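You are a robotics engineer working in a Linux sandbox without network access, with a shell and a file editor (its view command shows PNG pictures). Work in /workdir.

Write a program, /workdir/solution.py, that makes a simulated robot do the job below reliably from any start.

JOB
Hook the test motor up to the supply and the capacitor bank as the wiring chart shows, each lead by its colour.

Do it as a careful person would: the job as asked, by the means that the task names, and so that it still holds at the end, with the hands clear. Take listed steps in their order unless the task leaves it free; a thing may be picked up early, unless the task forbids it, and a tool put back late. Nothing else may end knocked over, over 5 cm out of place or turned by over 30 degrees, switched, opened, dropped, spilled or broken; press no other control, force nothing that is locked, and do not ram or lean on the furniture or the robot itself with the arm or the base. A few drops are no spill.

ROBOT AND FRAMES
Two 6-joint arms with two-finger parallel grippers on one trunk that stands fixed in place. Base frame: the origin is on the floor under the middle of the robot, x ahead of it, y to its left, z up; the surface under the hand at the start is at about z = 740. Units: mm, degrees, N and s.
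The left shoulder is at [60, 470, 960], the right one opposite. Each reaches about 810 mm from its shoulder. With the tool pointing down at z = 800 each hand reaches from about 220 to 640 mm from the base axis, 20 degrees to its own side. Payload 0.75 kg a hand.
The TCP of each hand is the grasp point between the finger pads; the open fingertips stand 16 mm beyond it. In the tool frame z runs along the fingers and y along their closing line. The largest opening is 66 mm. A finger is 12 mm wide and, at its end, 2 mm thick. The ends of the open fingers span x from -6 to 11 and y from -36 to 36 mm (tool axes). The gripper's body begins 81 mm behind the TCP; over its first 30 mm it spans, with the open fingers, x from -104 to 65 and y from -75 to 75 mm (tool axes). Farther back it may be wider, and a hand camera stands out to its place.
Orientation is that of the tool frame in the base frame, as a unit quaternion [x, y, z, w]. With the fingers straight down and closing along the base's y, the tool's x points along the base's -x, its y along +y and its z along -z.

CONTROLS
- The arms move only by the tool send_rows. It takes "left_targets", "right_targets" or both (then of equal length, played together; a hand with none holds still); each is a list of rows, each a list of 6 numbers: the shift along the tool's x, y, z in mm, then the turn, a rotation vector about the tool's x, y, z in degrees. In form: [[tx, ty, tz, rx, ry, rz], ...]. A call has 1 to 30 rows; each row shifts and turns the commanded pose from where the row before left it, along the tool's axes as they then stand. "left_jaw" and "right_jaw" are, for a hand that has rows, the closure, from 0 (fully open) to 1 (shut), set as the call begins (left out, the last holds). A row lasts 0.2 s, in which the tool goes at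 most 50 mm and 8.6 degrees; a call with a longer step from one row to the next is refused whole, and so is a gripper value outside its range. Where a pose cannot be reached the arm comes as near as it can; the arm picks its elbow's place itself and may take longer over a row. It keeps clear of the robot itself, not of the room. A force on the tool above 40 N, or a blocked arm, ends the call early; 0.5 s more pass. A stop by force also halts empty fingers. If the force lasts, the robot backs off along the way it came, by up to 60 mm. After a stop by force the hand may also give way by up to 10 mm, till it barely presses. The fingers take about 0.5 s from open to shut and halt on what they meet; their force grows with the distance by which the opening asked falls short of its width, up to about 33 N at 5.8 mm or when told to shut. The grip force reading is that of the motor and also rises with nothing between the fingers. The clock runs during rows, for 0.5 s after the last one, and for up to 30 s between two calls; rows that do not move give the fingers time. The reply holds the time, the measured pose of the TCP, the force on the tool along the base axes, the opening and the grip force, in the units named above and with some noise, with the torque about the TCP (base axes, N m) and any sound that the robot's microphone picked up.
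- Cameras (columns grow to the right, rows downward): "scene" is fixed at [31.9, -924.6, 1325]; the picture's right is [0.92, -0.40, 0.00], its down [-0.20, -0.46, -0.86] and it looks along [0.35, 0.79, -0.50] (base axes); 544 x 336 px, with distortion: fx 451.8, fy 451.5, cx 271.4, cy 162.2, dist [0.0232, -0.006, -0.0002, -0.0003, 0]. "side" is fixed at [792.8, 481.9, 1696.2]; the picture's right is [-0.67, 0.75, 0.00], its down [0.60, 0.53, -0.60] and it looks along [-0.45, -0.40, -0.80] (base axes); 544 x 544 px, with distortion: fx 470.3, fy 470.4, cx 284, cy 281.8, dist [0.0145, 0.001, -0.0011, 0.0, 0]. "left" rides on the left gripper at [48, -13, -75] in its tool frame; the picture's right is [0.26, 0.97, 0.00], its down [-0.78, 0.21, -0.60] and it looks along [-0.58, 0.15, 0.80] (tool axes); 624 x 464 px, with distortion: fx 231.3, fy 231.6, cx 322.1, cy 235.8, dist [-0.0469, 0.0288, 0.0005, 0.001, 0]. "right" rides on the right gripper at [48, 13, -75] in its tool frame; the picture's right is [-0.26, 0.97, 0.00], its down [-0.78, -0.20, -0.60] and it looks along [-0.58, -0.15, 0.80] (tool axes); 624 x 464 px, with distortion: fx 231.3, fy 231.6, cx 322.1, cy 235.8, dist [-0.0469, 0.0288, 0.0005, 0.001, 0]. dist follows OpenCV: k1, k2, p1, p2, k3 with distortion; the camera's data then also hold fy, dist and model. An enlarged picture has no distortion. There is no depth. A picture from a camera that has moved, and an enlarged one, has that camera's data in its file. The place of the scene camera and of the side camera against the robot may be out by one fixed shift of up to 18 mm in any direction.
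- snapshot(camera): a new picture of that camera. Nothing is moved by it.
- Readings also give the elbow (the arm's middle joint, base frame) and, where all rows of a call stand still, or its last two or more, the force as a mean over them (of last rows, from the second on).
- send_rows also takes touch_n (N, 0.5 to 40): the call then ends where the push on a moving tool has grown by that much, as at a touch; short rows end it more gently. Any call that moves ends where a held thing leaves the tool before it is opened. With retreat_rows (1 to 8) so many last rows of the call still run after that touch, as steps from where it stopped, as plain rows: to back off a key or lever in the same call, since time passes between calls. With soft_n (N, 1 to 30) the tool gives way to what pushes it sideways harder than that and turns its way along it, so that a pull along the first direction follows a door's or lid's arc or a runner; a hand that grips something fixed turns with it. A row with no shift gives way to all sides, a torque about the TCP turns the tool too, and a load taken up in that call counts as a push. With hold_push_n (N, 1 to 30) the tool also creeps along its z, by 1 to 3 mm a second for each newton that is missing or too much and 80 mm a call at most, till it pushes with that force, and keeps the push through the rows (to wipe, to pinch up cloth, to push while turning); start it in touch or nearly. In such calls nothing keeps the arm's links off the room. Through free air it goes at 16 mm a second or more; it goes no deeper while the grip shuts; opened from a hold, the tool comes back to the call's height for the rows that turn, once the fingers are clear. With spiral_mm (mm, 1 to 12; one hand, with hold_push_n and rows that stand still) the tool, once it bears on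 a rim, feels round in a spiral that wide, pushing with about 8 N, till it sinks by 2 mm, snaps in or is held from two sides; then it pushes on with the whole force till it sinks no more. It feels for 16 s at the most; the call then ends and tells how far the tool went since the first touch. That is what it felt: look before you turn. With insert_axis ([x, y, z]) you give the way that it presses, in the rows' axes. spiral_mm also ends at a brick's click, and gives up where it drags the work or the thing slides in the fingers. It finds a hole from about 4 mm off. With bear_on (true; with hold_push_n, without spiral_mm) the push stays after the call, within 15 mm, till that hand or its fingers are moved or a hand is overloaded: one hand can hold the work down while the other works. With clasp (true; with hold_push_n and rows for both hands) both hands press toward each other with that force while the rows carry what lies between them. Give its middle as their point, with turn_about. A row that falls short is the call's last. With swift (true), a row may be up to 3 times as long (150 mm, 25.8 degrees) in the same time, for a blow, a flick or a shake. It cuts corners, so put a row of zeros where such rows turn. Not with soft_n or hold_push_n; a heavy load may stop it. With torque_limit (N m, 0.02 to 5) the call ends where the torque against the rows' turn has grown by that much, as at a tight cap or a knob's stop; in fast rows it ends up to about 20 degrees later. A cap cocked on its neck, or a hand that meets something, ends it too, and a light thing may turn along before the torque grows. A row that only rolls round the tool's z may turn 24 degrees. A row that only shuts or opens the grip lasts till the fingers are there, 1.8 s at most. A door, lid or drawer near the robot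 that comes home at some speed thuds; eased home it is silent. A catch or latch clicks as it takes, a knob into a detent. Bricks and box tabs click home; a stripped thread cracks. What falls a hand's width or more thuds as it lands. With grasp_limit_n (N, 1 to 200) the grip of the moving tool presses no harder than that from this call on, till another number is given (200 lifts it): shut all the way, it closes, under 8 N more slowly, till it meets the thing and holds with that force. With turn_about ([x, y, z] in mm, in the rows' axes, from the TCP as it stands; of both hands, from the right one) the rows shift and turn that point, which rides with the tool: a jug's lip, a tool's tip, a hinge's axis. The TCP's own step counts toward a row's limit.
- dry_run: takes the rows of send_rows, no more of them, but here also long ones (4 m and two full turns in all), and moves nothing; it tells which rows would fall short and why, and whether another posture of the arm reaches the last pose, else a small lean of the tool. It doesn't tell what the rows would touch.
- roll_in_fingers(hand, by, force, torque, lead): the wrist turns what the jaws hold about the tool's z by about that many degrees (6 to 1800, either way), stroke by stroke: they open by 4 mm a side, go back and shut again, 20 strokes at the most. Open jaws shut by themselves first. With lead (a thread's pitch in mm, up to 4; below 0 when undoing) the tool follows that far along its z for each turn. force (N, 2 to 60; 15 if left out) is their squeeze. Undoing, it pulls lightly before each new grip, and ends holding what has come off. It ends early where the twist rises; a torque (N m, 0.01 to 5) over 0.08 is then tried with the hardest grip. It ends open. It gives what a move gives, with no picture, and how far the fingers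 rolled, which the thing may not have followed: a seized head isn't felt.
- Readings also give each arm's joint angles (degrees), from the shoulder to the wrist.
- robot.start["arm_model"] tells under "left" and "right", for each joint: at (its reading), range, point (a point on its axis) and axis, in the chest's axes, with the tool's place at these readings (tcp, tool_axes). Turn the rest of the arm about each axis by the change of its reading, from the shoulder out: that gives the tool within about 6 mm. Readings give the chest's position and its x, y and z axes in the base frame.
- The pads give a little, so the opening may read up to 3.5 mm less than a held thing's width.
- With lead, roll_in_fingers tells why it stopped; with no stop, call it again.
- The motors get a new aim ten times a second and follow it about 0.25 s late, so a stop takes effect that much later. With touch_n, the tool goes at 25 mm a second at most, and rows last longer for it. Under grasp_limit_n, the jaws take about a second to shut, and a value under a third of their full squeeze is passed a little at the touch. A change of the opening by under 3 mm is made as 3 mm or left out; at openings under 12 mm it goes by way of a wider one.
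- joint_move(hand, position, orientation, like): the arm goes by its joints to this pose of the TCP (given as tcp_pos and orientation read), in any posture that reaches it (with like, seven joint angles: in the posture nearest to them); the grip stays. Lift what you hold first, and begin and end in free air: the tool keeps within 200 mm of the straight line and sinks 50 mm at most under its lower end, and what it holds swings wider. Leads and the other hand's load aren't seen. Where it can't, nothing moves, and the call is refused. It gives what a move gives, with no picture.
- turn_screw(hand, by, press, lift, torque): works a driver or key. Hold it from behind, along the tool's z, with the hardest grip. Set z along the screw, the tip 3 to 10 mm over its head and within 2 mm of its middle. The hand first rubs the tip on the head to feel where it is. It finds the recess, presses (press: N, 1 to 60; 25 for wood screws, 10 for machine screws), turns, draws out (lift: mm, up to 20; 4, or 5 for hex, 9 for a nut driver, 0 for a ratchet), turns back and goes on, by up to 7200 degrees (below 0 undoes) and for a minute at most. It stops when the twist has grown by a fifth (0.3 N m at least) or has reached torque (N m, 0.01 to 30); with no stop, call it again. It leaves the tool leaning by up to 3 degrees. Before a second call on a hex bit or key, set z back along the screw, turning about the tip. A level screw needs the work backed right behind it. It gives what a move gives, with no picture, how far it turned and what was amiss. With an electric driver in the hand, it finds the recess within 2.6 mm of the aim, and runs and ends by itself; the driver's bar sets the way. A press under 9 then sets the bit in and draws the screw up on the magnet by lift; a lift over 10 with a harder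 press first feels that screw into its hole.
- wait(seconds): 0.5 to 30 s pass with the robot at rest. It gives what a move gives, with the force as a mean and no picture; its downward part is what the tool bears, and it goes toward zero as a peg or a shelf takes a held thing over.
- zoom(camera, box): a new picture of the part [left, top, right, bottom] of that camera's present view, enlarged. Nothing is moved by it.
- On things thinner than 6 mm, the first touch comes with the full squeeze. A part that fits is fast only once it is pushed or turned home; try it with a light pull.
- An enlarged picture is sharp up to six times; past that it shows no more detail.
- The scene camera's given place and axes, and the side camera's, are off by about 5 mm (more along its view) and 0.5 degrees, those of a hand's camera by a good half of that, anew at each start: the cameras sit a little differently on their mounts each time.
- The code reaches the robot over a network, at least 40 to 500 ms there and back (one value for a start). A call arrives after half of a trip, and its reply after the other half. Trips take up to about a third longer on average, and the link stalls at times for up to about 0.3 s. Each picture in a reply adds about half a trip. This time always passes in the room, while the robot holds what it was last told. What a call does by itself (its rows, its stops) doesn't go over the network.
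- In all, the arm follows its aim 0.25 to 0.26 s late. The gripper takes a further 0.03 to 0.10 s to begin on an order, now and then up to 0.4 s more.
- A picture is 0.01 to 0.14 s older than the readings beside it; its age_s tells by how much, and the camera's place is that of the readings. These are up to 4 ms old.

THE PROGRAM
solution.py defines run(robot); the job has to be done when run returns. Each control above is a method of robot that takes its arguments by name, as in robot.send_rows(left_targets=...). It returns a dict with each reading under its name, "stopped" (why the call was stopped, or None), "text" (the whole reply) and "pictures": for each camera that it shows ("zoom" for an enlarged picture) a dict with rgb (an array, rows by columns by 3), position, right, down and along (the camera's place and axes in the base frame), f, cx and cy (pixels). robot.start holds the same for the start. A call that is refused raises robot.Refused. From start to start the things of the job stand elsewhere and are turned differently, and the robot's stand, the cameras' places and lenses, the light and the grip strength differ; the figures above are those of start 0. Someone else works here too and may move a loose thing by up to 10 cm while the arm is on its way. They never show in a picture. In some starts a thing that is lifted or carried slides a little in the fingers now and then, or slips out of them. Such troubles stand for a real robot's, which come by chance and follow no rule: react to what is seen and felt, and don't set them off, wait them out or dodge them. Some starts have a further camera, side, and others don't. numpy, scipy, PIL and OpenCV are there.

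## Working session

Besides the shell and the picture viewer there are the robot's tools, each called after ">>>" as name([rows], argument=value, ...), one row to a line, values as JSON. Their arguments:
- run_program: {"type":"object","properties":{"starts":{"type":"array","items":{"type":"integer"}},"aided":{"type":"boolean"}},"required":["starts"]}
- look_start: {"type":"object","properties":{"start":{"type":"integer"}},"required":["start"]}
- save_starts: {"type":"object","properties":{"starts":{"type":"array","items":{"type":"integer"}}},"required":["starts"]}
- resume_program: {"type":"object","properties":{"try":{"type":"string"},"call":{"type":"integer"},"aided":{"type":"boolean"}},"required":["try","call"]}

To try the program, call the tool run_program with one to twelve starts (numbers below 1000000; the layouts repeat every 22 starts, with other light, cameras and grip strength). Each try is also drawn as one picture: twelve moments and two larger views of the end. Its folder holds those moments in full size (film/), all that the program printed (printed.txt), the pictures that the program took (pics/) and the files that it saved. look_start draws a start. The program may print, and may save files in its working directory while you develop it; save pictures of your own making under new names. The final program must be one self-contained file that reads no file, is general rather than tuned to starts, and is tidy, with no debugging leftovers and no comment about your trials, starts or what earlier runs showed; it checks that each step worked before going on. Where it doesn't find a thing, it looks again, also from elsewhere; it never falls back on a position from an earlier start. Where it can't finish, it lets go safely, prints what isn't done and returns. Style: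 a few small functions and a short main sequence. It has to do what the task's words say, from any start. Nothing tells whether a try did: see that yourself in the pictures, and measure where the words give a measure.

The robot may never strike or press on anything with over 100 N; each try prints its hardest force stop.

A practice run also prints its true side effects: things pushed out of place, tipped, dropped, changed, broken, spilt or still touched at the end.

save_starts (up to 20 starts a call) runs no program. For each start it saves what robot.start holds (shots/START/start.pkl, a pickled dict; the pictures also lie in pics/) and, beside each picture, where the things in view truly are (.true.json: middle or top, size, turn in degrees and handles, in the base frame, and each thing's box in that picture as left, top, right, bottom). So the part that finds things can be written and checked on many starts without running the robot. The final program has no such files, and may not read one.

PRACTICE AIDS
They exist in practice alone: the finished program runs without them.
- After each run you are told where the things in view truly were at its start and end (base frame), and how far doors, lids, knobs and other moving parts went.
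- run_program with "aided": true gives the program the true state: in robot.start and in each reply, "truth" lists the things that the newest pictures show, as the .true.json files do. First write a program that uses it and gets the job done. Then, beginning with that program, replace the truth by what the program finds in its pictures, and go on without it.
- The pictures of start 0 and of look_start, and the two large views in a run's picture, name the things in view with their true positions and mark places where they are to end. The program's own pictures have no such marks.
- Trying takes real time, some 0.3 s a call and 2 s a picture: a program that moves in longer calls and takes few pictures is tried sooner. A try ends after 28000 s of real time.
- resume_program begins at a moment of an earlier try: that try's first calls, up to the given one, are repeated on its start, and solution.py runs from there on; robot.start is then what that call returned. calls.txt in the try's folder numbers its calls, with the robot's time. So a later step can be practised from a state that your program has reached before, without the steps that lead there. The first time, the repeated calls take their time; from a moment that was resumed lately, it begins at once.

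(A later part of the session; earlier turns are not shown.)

```bash
cd /workdir && cat src/c_find.py
```

```text
def ramp(value, low, high):
    return np.clip((value - low) / (high - low), 0, 1)


def colour_map(view, colour, table):
    """How much each pixel looks like a lead of this colour, judged against the bench top's tint."""
    red, blue = view.tones[..., 0] - table[0], view.tones[..., 1] - table[1]
    bench = (np.abs(red) < 0.06) & (np.abs(blue) < 0.1)
    bright = view.tones[..., 2] - np.median(view.tones[..., 2][bench] if bench.mean() > 0.03 else view.tones[..., 2])
    grey = ramp(blue, 0.08, 0.2) * ramp(blue, 0.6, 0.45) * ramp(np.abs(red + 0.08), 0.25, 0.15)
    dim = ramp(blue, 0.02, 0.15) * ramp(blue, 0.6, 0.45) * ramp(np.abs(red), 0.35, 0.25)
    bluish = ramp(blue, 0.45, 0.65) * ramp(red, -0.12, -0.22)
    gloom = ramp(np.percentile(view.tones[::4, ::4, 2], 90) - view.tones[..., 2], 0.7, 1.1)
    sooty = gloom * ramp(blue, -0.15, -0.05) * ramp(blue, 0.6, 0.45) * ramp(np.abs(red), 0.35, 0.25)
    return np.float32({
        "red": ramp(red, 0.2, 0.4),
        "blue": bluish * ramp(bright, -1.1, -0.8),  # the supply's sides are a darker blue
        "green": ramp(red, -0.22, -0.4) * ramp(blue, 0.5, 0.35),
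        "yellow": ramp(blue, -0.12, -0.3) * ramp(red, 0.35, 0.25),
        "white": grey * ramp(bright, -0.25, -0.05),
        "black": np.maximum(dim * ramp(bright, -0.25, -0.45), grey * ramp(bright, 0.2, 0.05)),  # its faces shine
        "dark": dim * ramp(bright, -0.25, -0.45),
        "sooty": sooty,
        "light": 1 - gloom,
        "colourless": dim,
        "bluish": bluish,
    }[colour]) * (1 - view.hidden)


def top_view(view, image, low, high, z, scale, outside=0):
    """The image as seen from straight above on the plane at z, and that plane's points."""
    x, y = np.meshgrid(np.arange(low[0], high[0], 1 / scale), np.arange(low[1], high[1], 1 / scale), indexing="ij")
    points = np.stack([x, y, np.full_like(x, z)], -1)
    return sample(image, view.project(points), outside), points


def lying(position, heading):
    """The pose of a plug that lies flat, its pin toward the heading and its x up."""
    return shift(position) @ turn("z", heading) @ turn("y", 90) @ turn("z", 180)


PLUG_SPOTS = [(block((-9, -4.5, 0, 4.5, 9), (-4, 0, 4), (0,)), 1.0), (block((-16, -19, -22), (0,), (0,)), 0.4),
              (block((-8, 0, 8), (-12, 12), (0,)), -0.5), (block((19, 23), (-5, 5), (0,)), -0.4),
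              (block((-21,), (-8, 8), (0,)), -0.2), (block((20, 24, 34), (0,), (0,)), -0.3)]


def spot_plugs(flat, points):
    """Poses of plug-shaped patches in a view from above, with their scores."""
    thick = cv2.blur(flat, (9, 9))
    labels, count = ndimage.label(thick > 0.62)
    flat, found = cv2.GaussianBlur(flat, (0, 0), 1), []
    headings = np.arange(0, 360, 6)
    turns = np.array([turn("z", heading)[:2, :2] for heading in headings])
    for k, box in enumerate(ndimage.find_objects(labels), 1):
        cells = np.argwhere(labels[box] == k) + (box[0].start, box[1].start)
        if not 12 < len(cells) < 2500:
            continue
        cells = cells[np.all(cells % 2 == 0, axis=1)]
        if not len(cells):
            continue
        score = 0
        for spots, weight in PLUG_SPOTS:
            at = cells[:, None, None] + spots[:, :2] @ turns.transpose(0, 2, 1)
            score = score + weight * ndimage.map_coordinates(flat, np.moveaxis(at, -1, 0), order=1).mean(-1)
        while score.max() > 0.6:
            i, j = np.unravel_index(score.argmax(), score.shape)
            found.append((score[i, j], lying(points[tuple(cells[i])], headings[j])))
            local = (cells - cells[i]) @ turns[j]
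            score[(np.abs(local[:, 0]) < 26) & (np.abs(local[:, 1]) < 12)] = 0
    return found


def spot_lying(views, colour, middle, reach, floors):
    """Plugs of a colour that seem to lie on one of the floors near a point, as (score, pose), the best first."""
    spots = []
    raised = 5.5 if colour == "white" else 0.0  # of a white plug only the upper face shows well
    for floor in floors:
        tops = [top_view(view, view.likeness(colour), middle[:2] - reach, middle[:2] + reach, floor + 6.5 + raised, 1)
                for view in views]
        spots += spot_plugs(np.mean([flat for flat, _ in tops], axis=0), tops[0][1])
    return sorted([(score, shift(-raised * UP) @ pose) for score, pose in spots if score > 0.8], key=lambda s: -s[0])


def filled_with(views, colour, pose, part=0.8 * BODY):
    """How much of a part of a plug at this pose has a colour."""
    masks = [view.cover([place(pose, part)]) * (1 - view.hidden) for view in views]
    return np.mean([(view.likeness(colour) * mask).sum() / (mask.sum() + 1) for view, mask in zip(views, masks)])


def shows_seated(view, colour, pose):
    """How clearly a plug covers the dark mouth of its socket; a black one is told by its top."""
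    tone, z = {"white": ("light", 14), "black": ("sooty", -12), "blue": ("bluish", 14)}.get(colour, (colour, 14))
    return filled_with([view], tone, pose, ring(3.5, z))


def measure_lying(views, colour, score, guess, spread=(4, 3, 3, 6, 12, 10)):
    """The pose of a plug that was spotted, if its outline and its colour bear that out."""
    pose, shares = fit_shape(views, PLUG, guess, spread, plug_edge(colour), (3, 1.8, 1, 0.6))
    own, dark = filled_with(views, colour, pose), filled_with(views, "dark", pose, BOOT * (0.7, 0.7, 1))
    log('    lying', colour, [v.n for v in views], pose[:3, 3], azimuth(pose[:, 2]), 'tilt', np.degrees(np.arcsin(pose[2, 2])), 'score', score, shares, own, dark)
    if score + shares @ (0.6, 0.15, 0.25) > 1.55 and shares[0] > 0.45 and own > 0.35 and (dark > 0.5) == (colour == "black"):
        return pose


# Spots on and round a hanging plug (along its axis, on beyond that in the picture, across, up), and what its colour counts there.
HANGING_SPOTS = [(np.array(list(product(*ranges)), float), weight) for *ranges, weight in (
    ((-11, -5, 0, 5, 11), (0,), (-5, 0, 5), (0,), 1.0), ((-18, -22, -25), (0,), (0,), (0,), 0.25),
    ((-26,), (0,), (0,), (5, 10, 16), 0.25), ((-12, 0, 12), (0,), (-11.5, 11.5), (0,), -0.6),
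    ((14,), (9, 13), (-5, 5), (0,), -0.3), ((-14,), (-9, -16), (-7, 7), (0,), -0.3))]


def spot_hanging(views, colour, guess, spread):
    """The pose near the guess at which a plug on its cord best covers the colour, and its score."""
    spots = np.vstack([points for points, _ in HANGING_SPOTS])
    weights = np.concatenate([np.full(len(points), weight / len(points)) for points, weight in HANGING_SPOTS])
    maps = [cv2.GaussianBlur(view.likeness(colour), (0, 0), view.pixels_per_mm(guess[:3, 3])) for view in views]

    def score(sixes, _):
        middles, ends = np.moveaxis(place(guess, moved(np.array([0 * UP, UP]), sixes)), 1, 0)
        total = 0
        for view, likeness in zip(views, maps):
            rays = unit(middles - view.camera[:3, 3])
            across = unit(np.cross(ends - middles, rays))
            axes = np.stack([ends - middles, np.cross(rays, across), across, UP + 0 * rays], 1)
            total += sample(likeness, view.project(middles[:, None] + spots @ axes)) @ weights / len(views)
        return total

    change, best = evolve(score, (*spread, 0), 0.015, 3000)
    return guess @ change, best


def measure_hanging(views, colour, guess, doubt):
    """The pose of a plug that hangs within some doubt (mm) of a guess, however it is tipped, and how well it shows."""
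    tone = {"black": "sooty", "white": "colourless", "blue": "bluish"}.get(colour, colour)
    edge, fits = plug_edge(colour if colour == "black" else tone), []
    for tipping in (8, 35):
        rough, score = spot_hanging(views, tone, guess, (*doubt, tipping, tipping))
        for yaw in (0, -30, 30):
            pose, shares = fit_shape(views, PLUG, rough @ turn("z", yaw), (3, 3, 3, 8, 8, 15), edge, (3, 1.8, 1, 0.5, 0.3))
            fits.append((pose, 0.5 * score + shares @ (1, 0.3, 0.3)))
    pose, quality = max(fits, key=lambda fit: fit[1])
    log('    hanging', [v.n for v in views], pose[:3, 3], untwist(inv(guess) @ pose), 'quality', quality)
    return pose, quality


# The edges of a plug as they show from its x side: those that run along it, and those that run across.
LONG_EDGES = np.vstack([np.linspace(a, b, count) * (1, side, 1) for side in (1, -1) for a, b, count in (
    ((6.5, 5.05, -11), (6.5, 5.05, 11), 10), ((5.05, 6.5, -11), (5.05, 6.5, 11), 10),
    ((0, 1.8, 18), (0, 1.8, 25), 6), ((0, 4, -16.5), (0, 2.9, -23), 5))])
SHORT_EDGES = np.vstack([block((6.5,), np.linspace(-4, 4, 6), (-12.55, 12.55)), block((5.05,), np.linspace(-4, 4, 6), (-14, 14)),
                         block((0,), np.linspace(-0.4, 0.4, 6), (28,)), block((2.6,), (-1, 0, 1), (-24,))])


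def edge_maps(flat, axis):
    """The edges that cross one axis of a picture, blurred less and less."""
    slope = norm(ndimage.gaussian_filter(flat, (2.5, 0.7, 0) if axis else (0.7, 2, 0), order=(1 - axis, axis, 0)), axis=2)
    ridges = np.float32((slope >= ndimage.maximum_filter1d(slope, 3, axis=axis)) * slope / (slope + 0.02))
    return [cv2.GaussianBlur(ridges, (0, 0), blur) * blur * 2.5 for blur in np.maximum(2.5 * 0.8 ** np.arange(8), 1.2)]


def fit_held(view, meant):
    """The pose of a plug that may have slid or tipped between the fingers, and how well it shows."""
    z, y = np.meshgrid(np.arange(-36, 42, 1 / 6), np.arange(-16, 16, 1 / 6), indexing="ij")
    flat = sample(view.tones, view.project(place(meant, np.stack([0 * y + 5, y, z], -1))))
    eye, maps = place(inv(meant), view.camera[:3, 3]), (edge_maps(flat, 1), edge_maps(flat, 0))

    def fit(tilt):
        guess = shift(-3 * UP) @ turn("y", tilt) @ shift(3 * UP)

        def score(sixes, stage):
            rays = [place(guess, moved(points, sixes)) - eye for points in (LONG_EDGES, SHORT_EDGES)]
            hits = [sample(edges[stage], (eye + ray * (5 - eye[0]) / ray[..., :1] + (0, 16, 36))[..., 1:] * 6)
                    for edges, ray in zip(maps, rays)]
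            return np.hstack(hits).mean(1) - 0.0006 * abs(tilt)

        change, best = evolve(score, (3, 1, 3.5, 1, 6, 1), 0.004, 900)
        return meant @ guess @ change, best

    return max((fit(tilt) for tilt in (0, -12, 12, 28, -30, 48)), key=lambda item: item[1])
```

```bash
cd /workdir && cat src/d_panel.py src/e_arm.py
```

```text
# The panel's frame lies in the motor's middle rear socket, with the base frame's axes.
BOXES = {"supply": (165, 8, "115 V,230 V,N,AUX,TEMP,EARTH"), "motor": (0, 0, "U1,U2,Z1,TH,PE,Z2"),
         "capacitor": (-165, 8, "COM,12 uF,16 uF,20 uF,25 uF,30 uF")}
SOCKETS = {label: np.array([-40.0 * (k // 3), y + 42 * (1 - k % 3), z])
           for y, z, labels in BOXES.values() for k, label in enumerate(labels.split(","))}
SOCKET_RINGS = [ring(7.1, 0, 24) + at for at in SOCKETS.values()]
BOX_HEIGHT = 48.0
PANEL_Z = TABLE_Z + BOX_HEIGHT


def search_panel(view, guess, spread):
    """The pose near the guess at which the most sockets fall on dark rings in white."""
    bright = np.exp(view.tones[..., 2]) * (1 - view.hidden)
    white = np.percentile(bright, 98)
    inner = ring(4.8, 0, 6)
    outer = np.array([(11, 0, 0), (8, 8, 0), (8, -8, 0), (0, 11, 0), (0, -11, 0), (0, 20, 0), (0, -20, 0)])
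    pivot = 0.3 * view.camera[:3, 3] + 0.7 * view.hand[:3, 3]
    spots = place(guess, np.vstack([at + np.vstack([inner, outer]) for at in SOCKETS.values()])) - pivot

    def score(sixes, _):
        shade = sample(bright, view.project(moved(spots, sixes) + pivot)).reshape(len(sixes), len(SOCKETS), -1)
        ground = np.sort(shade[..., len(inner):], axis=-1)[..., 1:4].mean(-1) + 1
        return (ramp(1 - shade[..., :len(inner)].mean(-1) / ground, 0.1, 0.7) * ramp(ground / white, 0.2, 0.6)).sum(1)

    return shift(pivot) @ evolve(score, spread, 0.03)[0] @ shift(-pivot) @ guess


def spot_panel(view):
    """A rough pose of the panel, from the row of three white tops."""
    bright = np.exp(view.tones[..., 2])
    white = np.float32(ramp(bright / np.percentile(bright, 98), 0.7, 0.85) * ramp(view.tones[..., 1] - view.tint[1], 0.05, 0.15))
    flat, points = top_view(view, white, (150, -500), (800, 500), PANEL_Z + 5, 0.25)
    best = (-np.inf, None)
    for yaw in range(-20, 21, 5):
        x, y, _ = np.moveaxis(place(turn("z", -yaw), block(range(-160, 161, 4), range(-300, 301, 4), (0,))), -1, 0)
        edge = np.maximum(np.abs(x + 16) - 52, np.abs(np.abs(np.abs(y) - 82.5) - 82.5) - 69)
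        pattern = np.where(edge < 0, 1, -1.0 * (edge < 25)).reshape(81, -1)
        score = cv2.filter2D(flat, -1, pattern, borderType=cv2.BORDER_CONSTANT)
        at = points.reshape(-1, 3)[score.argmax()]
        best = max(best, (score.max(), shift(at[0], at[1], PANEL_Z) @ turn("z", yaw)), key=lambda item: item[0])
    return best[1]


# How far each joint comes to rest from its command (degrees), and its stiffness (N m per radian).
SAG = np.array([0.0, 1.0, 0.4, 0.0, 0.2, 0.0])
SLACK = np.array([0.08, 0.55, 0.27, 0.0, 0.1, 0.0])
STIFFNESS = np.array([60.0, 230.0, 250.0, 70.0, 135.0, 30.0])


class Arm:
    """One arm with its camera. Joint angles are as read; poses are true ones, once the arm is calibrated."""

    def __init__(self, robot, name):
        self.robot, self.name, self.side = robot, name, 1 if name == "left" else -1
        model = robot.start["arm_model"][name]
        shoulder, elbow, wrist = (np.array(model["point"][k]) for k in (1, 3, 5))
        self.shoulder = shoulder + np.round(robot.start["chest position"])
        self.upper, self.fore, self.reach = norm(elbow - shoulder), norm(wrist - elbow), norm(model["tcp"] - wrist)
        self.crook = np.degrees(np.arccos((elbow - shoulder)[2] / self.upper)) * np.sign(
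            (elbow - shoulder)[:2] @ (wrist - shoulder)[:2]) - model["at"][1]
        self.low, self.high = np.delete(np.array(model["range"]), 2, 0).T
        self.high[2] = 159  # folded further, the forearm would meet the upper arm
        self.errors, self.tint, self.heard = np.zeros(12), None, ""
        self.held, self.meant = None, None  # a plug's pose in the tool frame, as last seen and as the grip was meant
        self.firm = False  # whether the grip is one for plugging in
        self.read(robot.start)
        self.command = self.joints - SAG
        self.lens = robot.start["pictures"][name]
        self.given_mount = inv(self.read_pose) @ camera_pose(self.lens)

    def read(self, reply):
        name = self.name
        self.read_pose = frame(Rotation.from_quat(reply[name + "_orientation"]).as_matrix(), reply[name + "_tcp_pos"])
        self.joints = self.sharpen(np.delete(np.array(reply[name + "_joint angles"], float), 2), self.read_pose)
        self.gap = reply[name + "_finger_gap"]
        self.force = np.array(reply.get(name + "_mean force", reply[name + "_wrist_force"]))
        self.heard += "".join(line for line in reply["text"].splitlines() if line.startswith("heard"))
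        self.reply = reply

    @property
    def pose(self):
        return self.forward(self.joints)

    @property
    def mount(self):
        return self.given_mount @ twist(self.errors[6:])

    def chain(self, q):
        s = -self.side
        base = shift(self.shoulder) @ turn("z", s * q[0])
        elbow = base @ turn("y", q[1] + self.crook) @ shift(0, 0, self.upper) @ turn("y", q[2] - self.crook)
        wrist = elbow @ shift(0, 0, self.fore) @ turn("z", s * q[3]) @ turn("y", q[4]) @ turn("z", s * q[5])
        return wrist @ shift(0, 0, self.reach)

    def forward(self, q):
        return self.chain(q + self.errors[:6])

    def jacobian(self, q, point=np.eye(4)):
        """How a frame that rides on the tool shifts and turns along its own axes, per degree of each joint."""
        back = inv(self.chain(q) @ point)
        return np.array([untwist(back @ self.chain(q + 0.01 * e) @ point) for e in np.eye(6)]).T / 0.01

    def sharpen(self, q, pose):
        """Rounded joint angles, refined by the pose that was read with them."""
        slope = self.jacobian(q)
        return q + np.linalg.solve(slope.T @ slope + np.eye(6), slope.T @ untwist(inv(self.chain(q)) @ pose))

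    def solve(self, pose):
        """The joint angles for a pose with the wrist bent forward, whether or not the arm can take them."""
        x, y, z = pose[:3, 3] - pose[:3, 2] * self.reach - self.shoulder
        far, s = np.clip(norm((x, y, z)), 120, self.upper + self.fore - 0.1), -self.side
        waist, slope = azimuth((x, y)), np.degrees(np.arctan2(np.hypot(x, y), z))
        lift = np.degrees(np.arccos((self.upper ** 2 + far ** 2 - self.fore ** 2) / (2 * self.upper * far)))
        drop = np.degrees(np.arccos((self.fore ** 2 + far ** 2 - self.upper ** 2) / (2 * self.fore * far)))
        m = (turn("z", waist) @ turn("y", slope + drop))[:3, :3].T @ pose[:3, :3]
        roll, bend, spin = np.degrees([np.arctan2(m[1, 2], m[0, 2]), np.arccos(np.clip(m[2, 2], -1, 1)),
                                       np.arctan2(m[2, 1], -m[2, 0])])
        return wrap(np.array([s * waist, slope - lift - self.crook, lift + drop + self.crook, s * roll, bend, s * spin])
                    - self.errors[:6])

    def postures(self, pose, margin=4):
        """The joint angles that reach a pose with a margin to all limits, in a list that is empty if there are none."""
        q, far = self.solve(pose), norm(pose[:3, 3] - pose[:3, 2] * self.reach - self.shoulder)
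        free = min((q - self.low).min(), (self.high - q).min(), q[4] / 1.5, self.upper + self.fore - far)
        return [q] if free > margin else []

    def toward(self, pose, q=None, point=np.eye(4), weights=(1, 1, 1, 3, 3, 3)):
        """The joint angles near q that bring a frame riding on the tool as close as they can to a pose."""
        q = self.joints if q is None else q
        weights, effort = np.array(weights, float), np.diag([0.1, 0.1, 0.1, 0.3, 0.3, 0.3]) ** 2
        for _ in range(6):
            slope = self.jacobian(q + self.errors[:6], point) * weights[:, None]
            miss = untwist(inv(self.forward(q) @ point) @ pose) * weights
            step = np.linalg.solve(slope.T @ slope + effort, slope.T @ miss)
            q = np.clip(q + step / max(np.abs(step).max() / 15, 1), self.low + 1, self.high - 1)
            if np.abs(step).max() < 0.05:
                break
        return q

    def displaced(self, q, vector):
        """These joint angles with the tool moved by a vector and the wrist's joints as they are."""
        goal, q = self.forward(q)[:3, 3] + vector, q.copy()
        for _ in range(6):
            pose = self.forward(q)
            slope = pose[:3, :3] @ self.jacobian(q + self.errors[:6])[:3, :3]
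            q[:3] += np.linalg.solve(slope.T @ slope + 0.05 * np.eye(3), slope.T @ (goal - pose[:3, 3])).clip(-15, 15)
            q[1:3] = np.clip(q[1:3], (self.low[1] + 4, self.crook + 10), self.high[1:3] - 4)
        return q

    def give(self, point):
        """How far a point that rides on the tool yields for each newton with which it is pushed up."""
        slope = np.degrees((self.pose @ point)[:3, :3] @ self.jacobian(self.joints + self.errors[:6], point)[:3])
        return slope @ (slope[2] / STIFFNESS) / 1000

    def check(self):
        if self.reply["stopped"]:
            self.command = self.joints
            raise Setback(self.reply["stopped"])

    def rows_to(self, end, speed):
        """How many rows it takes to bring the command to these joint angles."""
        line = np.linspace(self.command, end, 9)
        steps = np.array([untwist(inv(self.chain(a)) @ self.chain(b)) for a, b in zip(line, line[1:])])
        return 1 + int(8 * max(norm(steps[:, :3], axis=1).max() / speed * 5, norm(steps[:, 3:], axis=1).max() / 8,
                               np.abs(line[1] - line[0]).max() / 12))

    def commands(self, path):
        """The commands for a path; in the last, each joint is told to go on by what will hold it back."""
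        way = path[-1] - (path[-2] if len(path) > 1 else self.joints)
        last = np.where((np.abs(way) < 0.04) & (len(path) == 1), self.command, path[-1] - SAG + np.sign(way) * SLACK)
        return [q - SAG for q in path[:-1]] + [last]

    def move(self, *path, speed=200):
        move({self: path}, speed)

    def note_lag(self, before):
        """Brings the remembered command in line with where the free arm has come to rest."""
        way, lag = self.joints - before, self.joints - self.command - SAG
        self.command = self.joints - SAG - np.where(np.abs(way) > 0.1, -np.sign(way) * SLACK, lag.clip(-SLACK, SLACK))

    def swing(self, q):
        """Goes to these joint angles by the joints, whichever way the wrist is bent."""
        pose, before = self.chain(q - SAG), self.joints
        try:
            self.read(self.robot.joint_move(hand=self.name, position=pose[:3, 3].tolist(), like=np.insert(q, 2, 0).tolist(),
                                            orientation=Rotation.from_matrix(pose[:3, :3]).as_quat().tolist()))
        except self.robot.Refused as refusal:
            raise Setback(refusal) from None
        self.check()
        self.command = q - SAG
        self.note_lag(before)

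    def settle(self, pose, point=np.eye(4), within=1.0, speed=80, tries=4):
        """Brings a frame that rides on the tool to a nearby pose; gives the distance that is left."""
        for _ in range(tries):
            self.move(self.toward(pose, point=point), speed=speed)
            miss = norm((self.pose @ point - pose)[:3, 3])
            if miss < within:
                break
        return miss

    def bear(self, force, aim, point=np.eye(4)):
        """One step toward pushing with a force at a frame that rides on the tool, which is kept turned like the aim."""
        pose, slope = self.pose @ point, self.jacobian(self.joints + self.errors[:6], point)
        torque = np.degrees(slope[:3].T @ pose[:3, :3].T @ (force + self.force)) / 1000
        tilt = untwist(inv(pose) @ aim) * (0, 0, 0, 0.8, 0.8, 0.8)
        upright = np.linalg.solve(slope.T @ slope + 0.03 * np.eye(6), slope.T @ tilt)
        with suppress(Setback):
            drive({self: [self.command + np.degrees(torque / STIFFNESS) + upright]}, speed=30)

    def grip(self, gap):
        self.held, self.firm = None, False
        for _ in range(3):
            with suppress(Setback):
                return send({self: np.zeros((3, 6))}, **{self.name + "_jaw": 1 - gap / 66})
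        raise Setback("the fingers are held up")

    def look(self, point=None, width=None):
        """A picture from the hand's camera; with a point, enlarged to so many mm around it."""
        if point is None:
            picture = self.robot.snapshot(camera=self.name)["pictures"][self.name]
        else:
            whole = View(self.lens, self.pose @ self.mount)
            half = whole.size * np.clip(width * whole.pixels_per_mm(point) / whole.size[1], 1 / 6, 1) / 2
            middle = np.clip(whole.project(point), half, whole.size - half)
            box = np.r_[middle - half, middle + half].round().astype(int).tolist()
            picture = self.robot.zoom(camera=self.name, box=box)["pictures"]["zoom"]
        self.joints = self.sharpen(self.joints, camera_pose(picture) @ inv(self.given_mount))
        return View(picture, self.pose @ self.mount, self.pose, self.gap, self.tint)


def send(rows, **options):
    """Plays rows on one arm or on both."""
    reply = next(iter(rows)).robot.send_rows(**{arm.name + "_targets": rows[arm].tolist() for arm in rows}, **options)
    for arm in rows:
        arm.read(reply)
        if reply["stopped"]:
            arm.command = arm.joints
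    arm.check()


def drive(commands, speed):
    """Takes each arm's command through its joint angles, the arms keeping in step."""
    rows = {arm: [] for arm in commands}
    for ends in zip(*commands.values()):
        count = max(arm.rows_to(end, speed) for arm, end in zip(commands, ends))
        for arm, end in zip(commands, ends):
            poses = [arm.chain(q) for q in np.linspace(arm.command, end, count + 1)]
            rows[arm] += [untwist(inv(a) @ b) for a, b in zip(poses, poses[1:])]
            arm.command = end
    for parts in zip(*(np.array_split(steps, (len(steps) + 27) // 28) for steps in rows.values())):
        send({arm: np.vstack([part, np.zeros((2, 6))]) for arm, part in zip(rows, parts)})


def move(paths, speed):
    """Takes each arm through its postures in free air."""
    before = {arm: path[-2] if len(path) > 1 else arm.joints for arm, path in paths.items()}
    drive({arm: arm.commands(path) for arm, path in paths.items()}, speed)
    for arm, path in paths.items():
        arm.note_lag(before[arm])
        if np.abs(arm.joints - path[-1]).max() > 60:
            log('  flipped', arm.joints, path[-1])
            arm.swing(path[-1])
```

```bash
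cd /workdir && cat src/f_bench.py src/g_plan.py src/h_search.py
```

```text
def hand_pose(heading, lean):
    """The hand pointing down and leaning toward a heading, with its camera on that side."""
    return turn("z", heading) @ turn("y", 180 - lean) @ turn("z", 180)


def hand_points(gap):
    """Points on the outside of the hand, in the tool frame."""
    levels = ((16.5, -5.5, 1.5), (-2, -9, 9), (-20, -13, 17), (-33, -15, 30), (-50, -22, 33), (-70, -22, 33))
    finger = np.vstack([block((6, back), (gap / 2, gap / 2 + thick), (z,)) for z, back, thick in levels])
    return np.vstack([finger, finger * (1, -1, 1), block((40, 52, 64), (-26, 0, 26), (-64, -80, -100)),
                      block((-25, 25), range(-75, 76, 15), (-78, -111)),
                      *(block((x,), (-24, 0, 24), (z,)) for x, z in ((-55, -84), (-80, -86), (-104, -92), (-115, -117), (-78, -136))),
                      block((-32, 32), (-32, 32), (-140, -170, -200, -230))])


def platform_distance(points):
    return np.maximum(points[..., 0] - 172, points[..., 2] - 832)


class Bench:
    """What is known of the bench: where the panel stands, and which sockets hold a plug."""

    def __init__(self, arms):
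        self.arms, self.panel, self.sightings, self.chart_front = arms, None, [], {1: 205.0, -1: 205.0}
        self.filled, self.unsure = {}, set()  # the yaw of the plug in each socket, and where it may not be home

    @property
    def table(self):
        return self.panel[2, 3] - BOX_HEIGHT

    def other(self, arm):
        return next(other for other in self.arms.values() if other is not arm)

    def solids(self, cords=0):
        """The lower and upper corners of all that stands on the bench, in the panel's frame."""
        floor = -BOX_HEIGHT
        solids = [((-67, y - 69, floor), (35, y + 69, z)) for y, z, _ in BOXES.values()]
        solids += [((75, -65, floor), (202, 65, -43)), ((35, -55, floor), (100, 0, -25)), ((88, -48, floor), (186, 48, 100))]
        for side, front in self.chart_front.items():
            y = sorted((0, 265 * side))
            solids += [((front + 0.5 * max(top - 90, 0), y[0], floor), (600, y[1], top)) for top in (90, 170, 250, 330)]
        solids += [(SOCKETS[name] - (8 + cords, 8 + cords, 0), SOCKETS[name] + (8 + cords, 8 + cords, 38 + cords))
                   for name in self.filled]
        return np.array(solids, float)

    def distance(self, points, cords=0):
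        """How far each point is from the things on the bench and from the robot's own platform."""
        solids, local = self.solids(cords), place(inv(self.panel), points)[..., None, :]
        outside = np.maximum(solids[:, 0] - local, local - solids[:, 1])
        things = (norm(outside.clip(0), axis=-1) + outside.max(-1).clip(None, 0)).min(-1)
        return np.minimum(things, platform_distance(points))

    def floor(self, point):
        """The height of what a thing at this place would lie on."""
        at = place(inv(self.panel), point)[:2]
        tops = [high[2] for low, high in self.solids()[:6] if np.all(low[:2] < at) and np.all(at < high[:2])]
        return self.panel[2, 3] + max(tops, default=-BOX_HEIGHT)

    def note_free(self, point):
        """Takes the chart's stand to begin only behind a point at which a plug lies."""
        x, y, _ = place(inv(self.panel), point)
        if abs(y) < 290:
            self.chart_front[np.sign(y)] = max(self.chart_front[np.sign(y)], x + 45)

    def within(self, point):
        x, y, _ = place(inv(self.panel), point)
        return -230 < x < 300 and abs(y) < 680

    def room(self, pose, gap, cords=0):
        """The room that is left round a hand at this pose; the fingertips may reach the table."""
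        local = hand_points(gap)
        points = place(pose, local) + 10 * UP * (local[:, 2:] > 0)
        above = np.where(local[:, 2] > -30, np.inf, points[:, 2] - self.table)
        return (np.minimum(self.distance(points, cords), above) - 0.04 * norm(local, axis=1)).min()

    def path_room(self, arm, path, gap, cords=0):
        poses = [arm.forward(q) for a, b in zip(path, path[1:])
                 for q in np.linspace(a, b, int(np.abs((b - a) * (3, 3, 3, 1, 1, 1)).max() / 8) + 2)[1:]]
        return min(min(self.room(pose, gap, cords), pose[2, 3] - self.table) for pose in poses)

    def sight_panel(self, arm, view, doubt):
        """Finds the panel in a picture, near where it is expected, and learns from it; tells whether it could."""
        guess = search_panel(view, self.panel, np.array([3, 3, 3, 1, 1, 1]) * doubt)
        fits = [fit_shape([view], SOCKET_RINGS, guess @ shift(x, y, 0), np.array([4, 4, 4, 1.5, 1.5, 1.5]) * doubt,
                          dark_edge, (3.5, 2.5, 1.5, 0.7)) for x, y in product((0, -40, 40), (0, -42, 42))]
        (_, rival), (pose, shares) = sorted(fits, key=lambda fit: (fit[1] > 0.7).sum())[-2:]
        centres = np.array(list(SOCKETS.values()))[shares > 0.7]
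        log('  sight', arm.name, view.n, len(centres), (rival > 0.7).sum())
        if len(centres) < max(8, (rival > 0.7).sum() + 2):
            return False
        rays = place(inv(view.camera) @ pose, centres)
        self.sightings.append((arm.name, arm.joints, centres, rays / norm(rays, axis=1)[:, None]))
        if self.calibrate() < 0.6:
            return True
        log('  dropped')
        self.sightings.pop()
        self.calibrate()
        return False

    def calibrate(self):
        """Finds the joints' offsets, the cameras' seats and the panel's place that agree with all sightings."""
        spread = np.r_[np.tile([1.2, 0.5, 0.7, 3, 2.5, 3, 2.5, 2.5, 2.5, 0.3, 0.3, 0.3], 2), 50, 50, 2, 5]
        prior = np.r_[np.zeros(24), self.panel[:2, 3], PANEL_Z, 0]

        def misses(x):
            self.arms["left"].errors, self.arms["right"].errors = x[:12], x[12:24]
            self.panel = shift(x[24:27]) @ turn("z", x[27])
            cameras = [self.arms[name].forward(q) @ self.arms[name].mount for name, q, _, _ in self.sightings]
            seen = [place(inv(camera) @ self.panel, s[2]) for camera, s in zip(cameras, self.sightings)]
            return np.concatenate([(x - prior) / spread] + [(at / norm(at, axis=1)[:, None] - s[3]).ravel() / 0.004
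                                                            for at, s in zip(seen, self.sightings)])

        start = np.r_[self.arms["left"].errors, self.arms["right"].errors, self.panel[:3, 3], azimuth(self.panel[:, 0])]
        best = least_squares(misses, start, x_scale=spread, loss="soft_l1", f_scale=2, ftol=1e-4, max_nfev=30).x
        return np.sqrt(np.mean(misses(best) ** 2))


def viewpoints(bench, arm, target, distance, turns):
    """Clear postures from which the camera has the target in the open part of its picture, the nearest first."""
    found = []
    for heading, lean in turns:
        pose = hand_pose(heading, lean)
        pose[:3, 3] = target - place(pose, arm.mount[:3, 3] + distance * np.array([-0.31, 0.06 * arm.side, 0.95]))
        if pose[2, 3] > bench.table + 60 and bench.room(pose, 66, cords=40) > 25:
            found += arm.postures(pose, margin=8)
    return sorted(found, key=lambda q: np.abs(q - arm.joints).sum())


def home(arm):
    return arm.solve(shift(280, 540 * arm.side, 1040) @ hand_pose(180, 0))


def travel(bench, arm, goal):
    """Takes the empty hand to a posture, over whatever is in the way."""
    start = arm.joints
    up, down = (arm.displaced(q, UP * max(bench.table + 220 - arm.forward(q)[2, 3], 0)) for q in (start, goal))
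    enough = min(25, *(bench.room(arm.forward(q), arm.gap, cords=30) - 1 for q in (start, goal)))
    raised = [np.r_[q[0], home(arm)[1:3], q[3:]] for q in (up, down)]
    path = max(([up, down, goal], [up, *raised, down, goal]),
               key=lambda path: min(bench.path_room(arm, [start, *path], arm.gap, cords=30), enough))
    arm.move(*path, speed=240)


def calibrate_arm(bench, arm):
    """Shows the panel to a hand's camera from a round of viewpoints; tells whether it was seen often enough."""
    seen = 0
    for heading, lean, distance in CALIBRATION_VIEWS:
        turns = [((heading + change) * arm.side, lean) for change in (0, -20, 20)]
        for q in viewpoints(bench, arm, place(bench.panel, (-20, 80 * arm.side, 0)), distance, turns)[:1]:
            travel(bench, arm, q)
            seen += bench.sight_panel(arm, arm.look(), doubt=3 if seen < 3 else 1)
    travel(bench, arm, home(arm))
    return seen >= 4


def get_bearings(bench):
    """Finds the panel, and calibrates both arms on it."""
    for arm in bench.arms.values():
        arm.move(home(arm))
        view = arm.look()
        ground = top_view(view, view.tones, (280, 560 * arm.side - 260), (420, 560 * arm.side + 260), TABLE_Z, 0.2)[0]
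        arm.tint = np.median(ground.reshape(-1, 3), axis=0)
    for x, arm in product((330, 390), bench.arms.values()):
        arm.move(arm.solve(shift(x, 110 * arm.side, 1100) @ hand_pose(180, -10)))
        bench.panel, bench.sightings = spot_panel(arm.look()), []
        log('panel', untwist(bench.panel))
        if calibrate_arm(bench, arm) and calibrate_arm(bench, bench.other(arm)):
            return
    raise Setback("the sockets are not in sight")


CALIBRATION_VIEWS = [(-160, 10, 270), (-160, -15, 220), (-100, 20, 230), (-60, 45, 260), (-20, 20, 200),
                     (20, 40, 240), (70, 10, 220), (140, -10, 260)]


OPENING = 28
# Lean of the hand toward the cord, turn about the vertical and lean to the side.
GRIPS = list(product((35, 28), (8, -8), (0,))) + list(product((35, 28, 15, 0, -20, -35), (0,), (0, 12, -12, 26, -26)))
CATCH = shift(0, 0, -3.5) @ turn("y", 38 - 90) @ shift(0, 0, -6)  # the hand's pose in the frame of a hanging plug
LONGEST = 460.0  # how far one plug of a long lead hangs under the other


def hand_on_plug(lean, yaw=0, roll=0):
    """The hand's pose in the frame of a lying plug, with the fingertips just down on what the plug lies on."""
    pose = shift(0, 0, -3) @ turn("x", yaw) @ turn("z", roll) @ turn("y", lean - 90) @ shift(0, 0, -11.5)
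    tips = place(pose, block((-5.5, 5.5), (-OPENING / 2, OPENING / 2), (16.5,)))
    return shift(-6.5 - tips[:, 0].min(), 0, 0) @ pose


def levelled(plug):
    """A plug's pose without its roll, and without a slope that is too slight to matter."""
    slope = np.degrees(np.arcsin(plug[2, 2]))
    return lying(plug[:3, 3], azimuth(plug[:, 2])) @ turn("y", slope if abs(slope) > 12 else 0)


def seated(bench, socket, yaw=0.0):
    """A plug's pose in a socket; at no yaw its x is toward the robot."""
    return bench.panel @ shift(SOCKETS[socket]) @ turn("z", yaw) @ turn("y", 180) @ shift(0, 0, -14)


def ease(bench, arm, q, gap):
    """How comfortable a posture is: 0 at best, and less the nearer it is to a thing or to a limit of the arm."""
    room = bench.room(arm.forward(q), gap)
    limits = min((q - arm.low).min(), (arm.high - q).min(), q[4] - 3, q[2] - arm.crook - 12)
    return -np.inf if room < 0 else min(room - 12, 0) + min(limits - 15, 0)


def plugging_way(bench, arm, socket, held):
    """The best way to have a plug in a socket, as (ease, posture, yaw)."""
    best = (-np.inf, None, None)
    for yaw in range(-70, 71, 10):
        hand = seated(bench, socket, yaw) @ inv(held)
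        sinking = platform_distance(place(shift(-40 * UP) @ hand, hand_points(12))).min()  # a push aims that much lower
        for q, above in product(arm.postures(hand), arm.postures(shift(25 * UP) @ hand)):
            if np.abs(q - above).max() < 40:
                score = ease(bench, arm, q, 24) - abs(yaw) / 16 + min(sinking - 12, 0)
                best = max(best, (score, q, yaw), key=lambda way: way[0])
    return best


def taking_ways(bench, plug):
    """Ways to take a lying plug; best are those in which it can be plugged in without a change of grip."""
    ways = []
    for arm, (lean, yaw, roll) in product(bench.arms.values(), GRIPS):
        for q in arm.postures(plug @ hand_on_plug(lean, yaw, roll)):
            score = ease(bench, arm, q, OPENING) - (abs(yaw) + abs(roll)) / 3
            score += (lean - 35) / 2 if lean >= 28 else -18 - abs(lean - 15) / 8
            ways.append(SimpleNamespace(score=score, arm=arm, plug=plug, grip=(lean, yaw, roll), posture=q))
    return [way for way in ways if way.score > -np.inf]


def meeting_place(bench, giver, lead):
    """Where the lower plug of a raised lead is to hang: over the bare strip in front of the boxes, and anew after a setback."""
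    y, z = [(50, 180), (20, 200), (80, 175), (0, 180), (60, 215)][lead.setbacks % 5]
    return np.array([place(bench.panel, (-120, 0, 0))[0], y * giver.side, bench.table + z])


def leeway(arm, lead, ahead, aside, up):
    """A step from one plug of a lead toward an arm's side, shortened for a short lead."""
    return np.array([ahead, aside * arm.side, up]) * min((lead.hang - 130) / 350, 1)


def hanging(arm, position):
    """The pose of a plug that hangs pin down, facing an arm's side."""
    return shift(position) @ turn("z", -90 * arm.side) @ turn("y", 180)


def facing_posture(arm, position):
    """The posture in which a hand points to the other's side and has a plug that hangs at a position in its fingers."""
    return arm.toward(hanging(arm, position) @ CATCH, np.array([40.0, 20, 110, 50, 45, -80]))


def raised_posture(bench, arm, lead):
    """The posture in which the held plug stands pin up, with the other end of its lead at the meeting place."""
    top = shift(meeting_place(bench, arm, lead) + (-18, 0, lead.hang)) @ turn("z", 180)
    for tilt in (0, 20, 40, 60, 80):
        for q in arm.postures(top @ turn("y", -tilt) @ inv(arm.held)):
            return q
    raise Setback("the lead cannot be raised")


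def upright(arm, q, position):
    """The posture with the fingers about straight down at a position and the hand rolled as in another posture."""
    down = arm.solve(shift(position) @ hand_pose(180, 0))
    down[2] = min(down[2], arm.high[2] - 4)
    down[3:] = 0, np.clip(180 - down[1] - down[2], 15, 120), np.clip(q[3] + q[5], -170, 170)
    return arm.displaced(down, position - arm.forward(down)[:3, 3])


def straight_path(arm, goal):
    """Postures that turn the wrist evenly on a straight way to a goal."""
    a, b = arm.pose[:3, 3], arm.forward(goal)[:3, 3]
    steps = [(arm.joints + share * (goal - arm.joints), a + share * (b - a)) for share in np.linspace(0, 1, 7)[1:-1]]
    return [arm.displaced(q, point - arm.forward(q)[:3, 3]) for q, point in steps] + [goal]


def wiring_order(bench, chart):
    """The colours in an order that leaves the hands most room: the rear row of sockets before the front row."""
    def comfort(order):
        before, scores = dict(bench.filled), []
        for colour in order:
            for arm, socket in share_out(bench, chart[colour]).items():
                scores.append(plugging_way(bench, arm, socket, inv(CATCH))[0])
                bench.filled[socket] = 0
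        bench.filled = before
        return -sum(score ** 2 for score in scores)

    rows = [[colour for colour in chart if (SOCKETS[chart[colour][1]][0] < 0) == front] for front in (False, True)]
    return [colour for row in rows for colour in max(permutations(row), key=comfort)]


def share_out(bench, sockets):
    """Which arm serves which socket of a lead, the motor's first."""
    outer, inner = sockets
    arm = bench.arms["left" if SOCKETS[outer][1] > 0 else "right"]
    return {bench.other(arm): inner, arm: outer}


SURVEYS = [(110, 330), (110, -330), (60, 500), (60, -500), (-130, 200), (-130, -200), (130, 170), (130, -170),
           (-130, 0), (-130, 420), (-130, -420), (0, 130), (0, -130)]


def send_home(bench, arm):
    if np.abs(arm.joints - home(arm)).max() > 5:
        travel(bench, arm, home(arm))


def look_at(bench, target):
    """Takes the nearer hand to where it sees a point from above, and gives that arm, if either can."""
    for arm in sorted(bench.arms.values(), key=lambda arm: -arm.side * target[1]):
        for q in viewpoints(bench, arm, target, 310, product(range(0, 360, 30), (18, 35)))[:1]:
            send_home(bench, bench.other(arm))
            travel(bench, arm, q)
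            return arm


def look_across(bench, arm, spot, first):
    """A close picture of a spot along another line than in a first one, in a list that is empty if there is none."""
    for q in viewpoints(bench, arm, spot, 280, product(range(0, 360, 20), (5, 20, 35))):
        a, b = spot - first.camera[:3, 3], spot - (arm.forward(q) @ arm.mount)[:3, 3]
        if a @ b < 0.94 * norm(a) * norm(b):
            travel(bench, arm, q)
            return [loose_view(bench, arm, spot, 130)]
    return []


def loose_view(bench, arm, *close_up):
    """A picture without the plugs that are in their sockets."""
    view = arm.look(*close_up)
    view.hide(PLUG, [seated(bench, *item) for item in bench.filled.items()])
    return view


def crowding(view, colour, plug):
    """How much of the ground on which the fingers will come down beside a plug is taken by other leads."""
    ground = view.cover([place(plug, block((0,), (-20, 20), (-18, 22)))]) * (1 - view.cover([place(plug, 1.3 * BODY)]))
    others = np.max([view.likeness(other) for other in CHART if other != colour], axis=0)
    return (others * ground).sum() / (ground.sum() + 1)


def survey(bench, arm, colour, target):
    """The loose plugs of a colour that show from where the hand is, each with how crowded it lies."""
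    plugs, sightings, floors = [], [], bench.table + np.arange(0, 73, 8)
    view = loose_view(bench, arm)
    spots = [pose[:3, 3] for _, pose in spot_lying([view], colour, target, 280, floors[:1]) if bench.within(pose[:3, 3])]
    for spot in sorted(spots, key=lambda spot: bench.floor(spot) > bench.table)[:6]:
        view = loose_view(bench, arm, spot, 110)
        if len(sightings) < 3 and spot_lying([view], colour, spot, 45, floors[:1]):
            sightings.append((spot, view))
    for spot, first in sightings:
        if any(norm(spot[:2] - plug[:2, 3]) < 16 for plug, _ in plugs):
            continue
        raised = spot + (first.camera[:3, 3] - spot) * 0.08
        views = [first, *look_across(bench, arm, raised, first)]
        for score, guess in spot_lying(views, colour, raised, 65, floors[:9 * len(views) - 8])[:6]:
            if all(norm((guess - plug)[:2, 3]) > 16 for plug, _ in plugs):
                plug = measure_lying(views, colour, score, guess)
                if plug is not None and bench.within(plug[:3, 3]) and bench.floor(plug[:3, 3]) < plug[2, 3] + 5:
                    height = plug[2, 3] - bench.floor(plug[:3, 3]) - 7
                    plugs.append((shift(-height * UP * (height < 7)) @ plug, crowding(first, colour, plug)))
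    log(' plugs', [(place(inv(bench.panel), p[:3, 3]).round(), round(azimuth(p[:, 2])), round(np.degrees(np.arcsin(p[2, 2]))), round(c, 2)) for p, c in plugs])
    return plugs


def find_lead(bench, lead):
    """Looks round the bench, first where the lead was last, for a way to take it; setbacks vary the choice."""
    targets = [place(bench.panel, (x, y, -BOX_HEIGHT)) for x, y in SURVEYS]
    near = targets[int(SOCKETS[CHART[lead.colour][0]][1] < 0)] if lead.last_seen is None else lead.last_seen
    targets = [near] + [target for target in targets[:2] if norm(target - near) > 80] + targets[2:]
    ways = []
    for k, target in enumerate(targets):
        arm = look_at(bench, target)
        plugs = [] if arm is None else survey(bench, arm, lead.colour, target)
        for plug, _ in plugs:
            bench.note_free(plug[:3, 3])
        for plug, crowded in plugs:
            ways += [(way.score - 80 * crowded, way) for way in taking_ways(bench, levelled(plug))]
        if ways and max(score for score, _ in ways) > -40 - 5 * k:
            break
    if not ways:
        raise Setback("no plug is in sight and within reach")
    return max(ways, key=lambda item: item[0] + 3 * min(lead.setbacks, 4) * RANDOM.normal())[1]
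```

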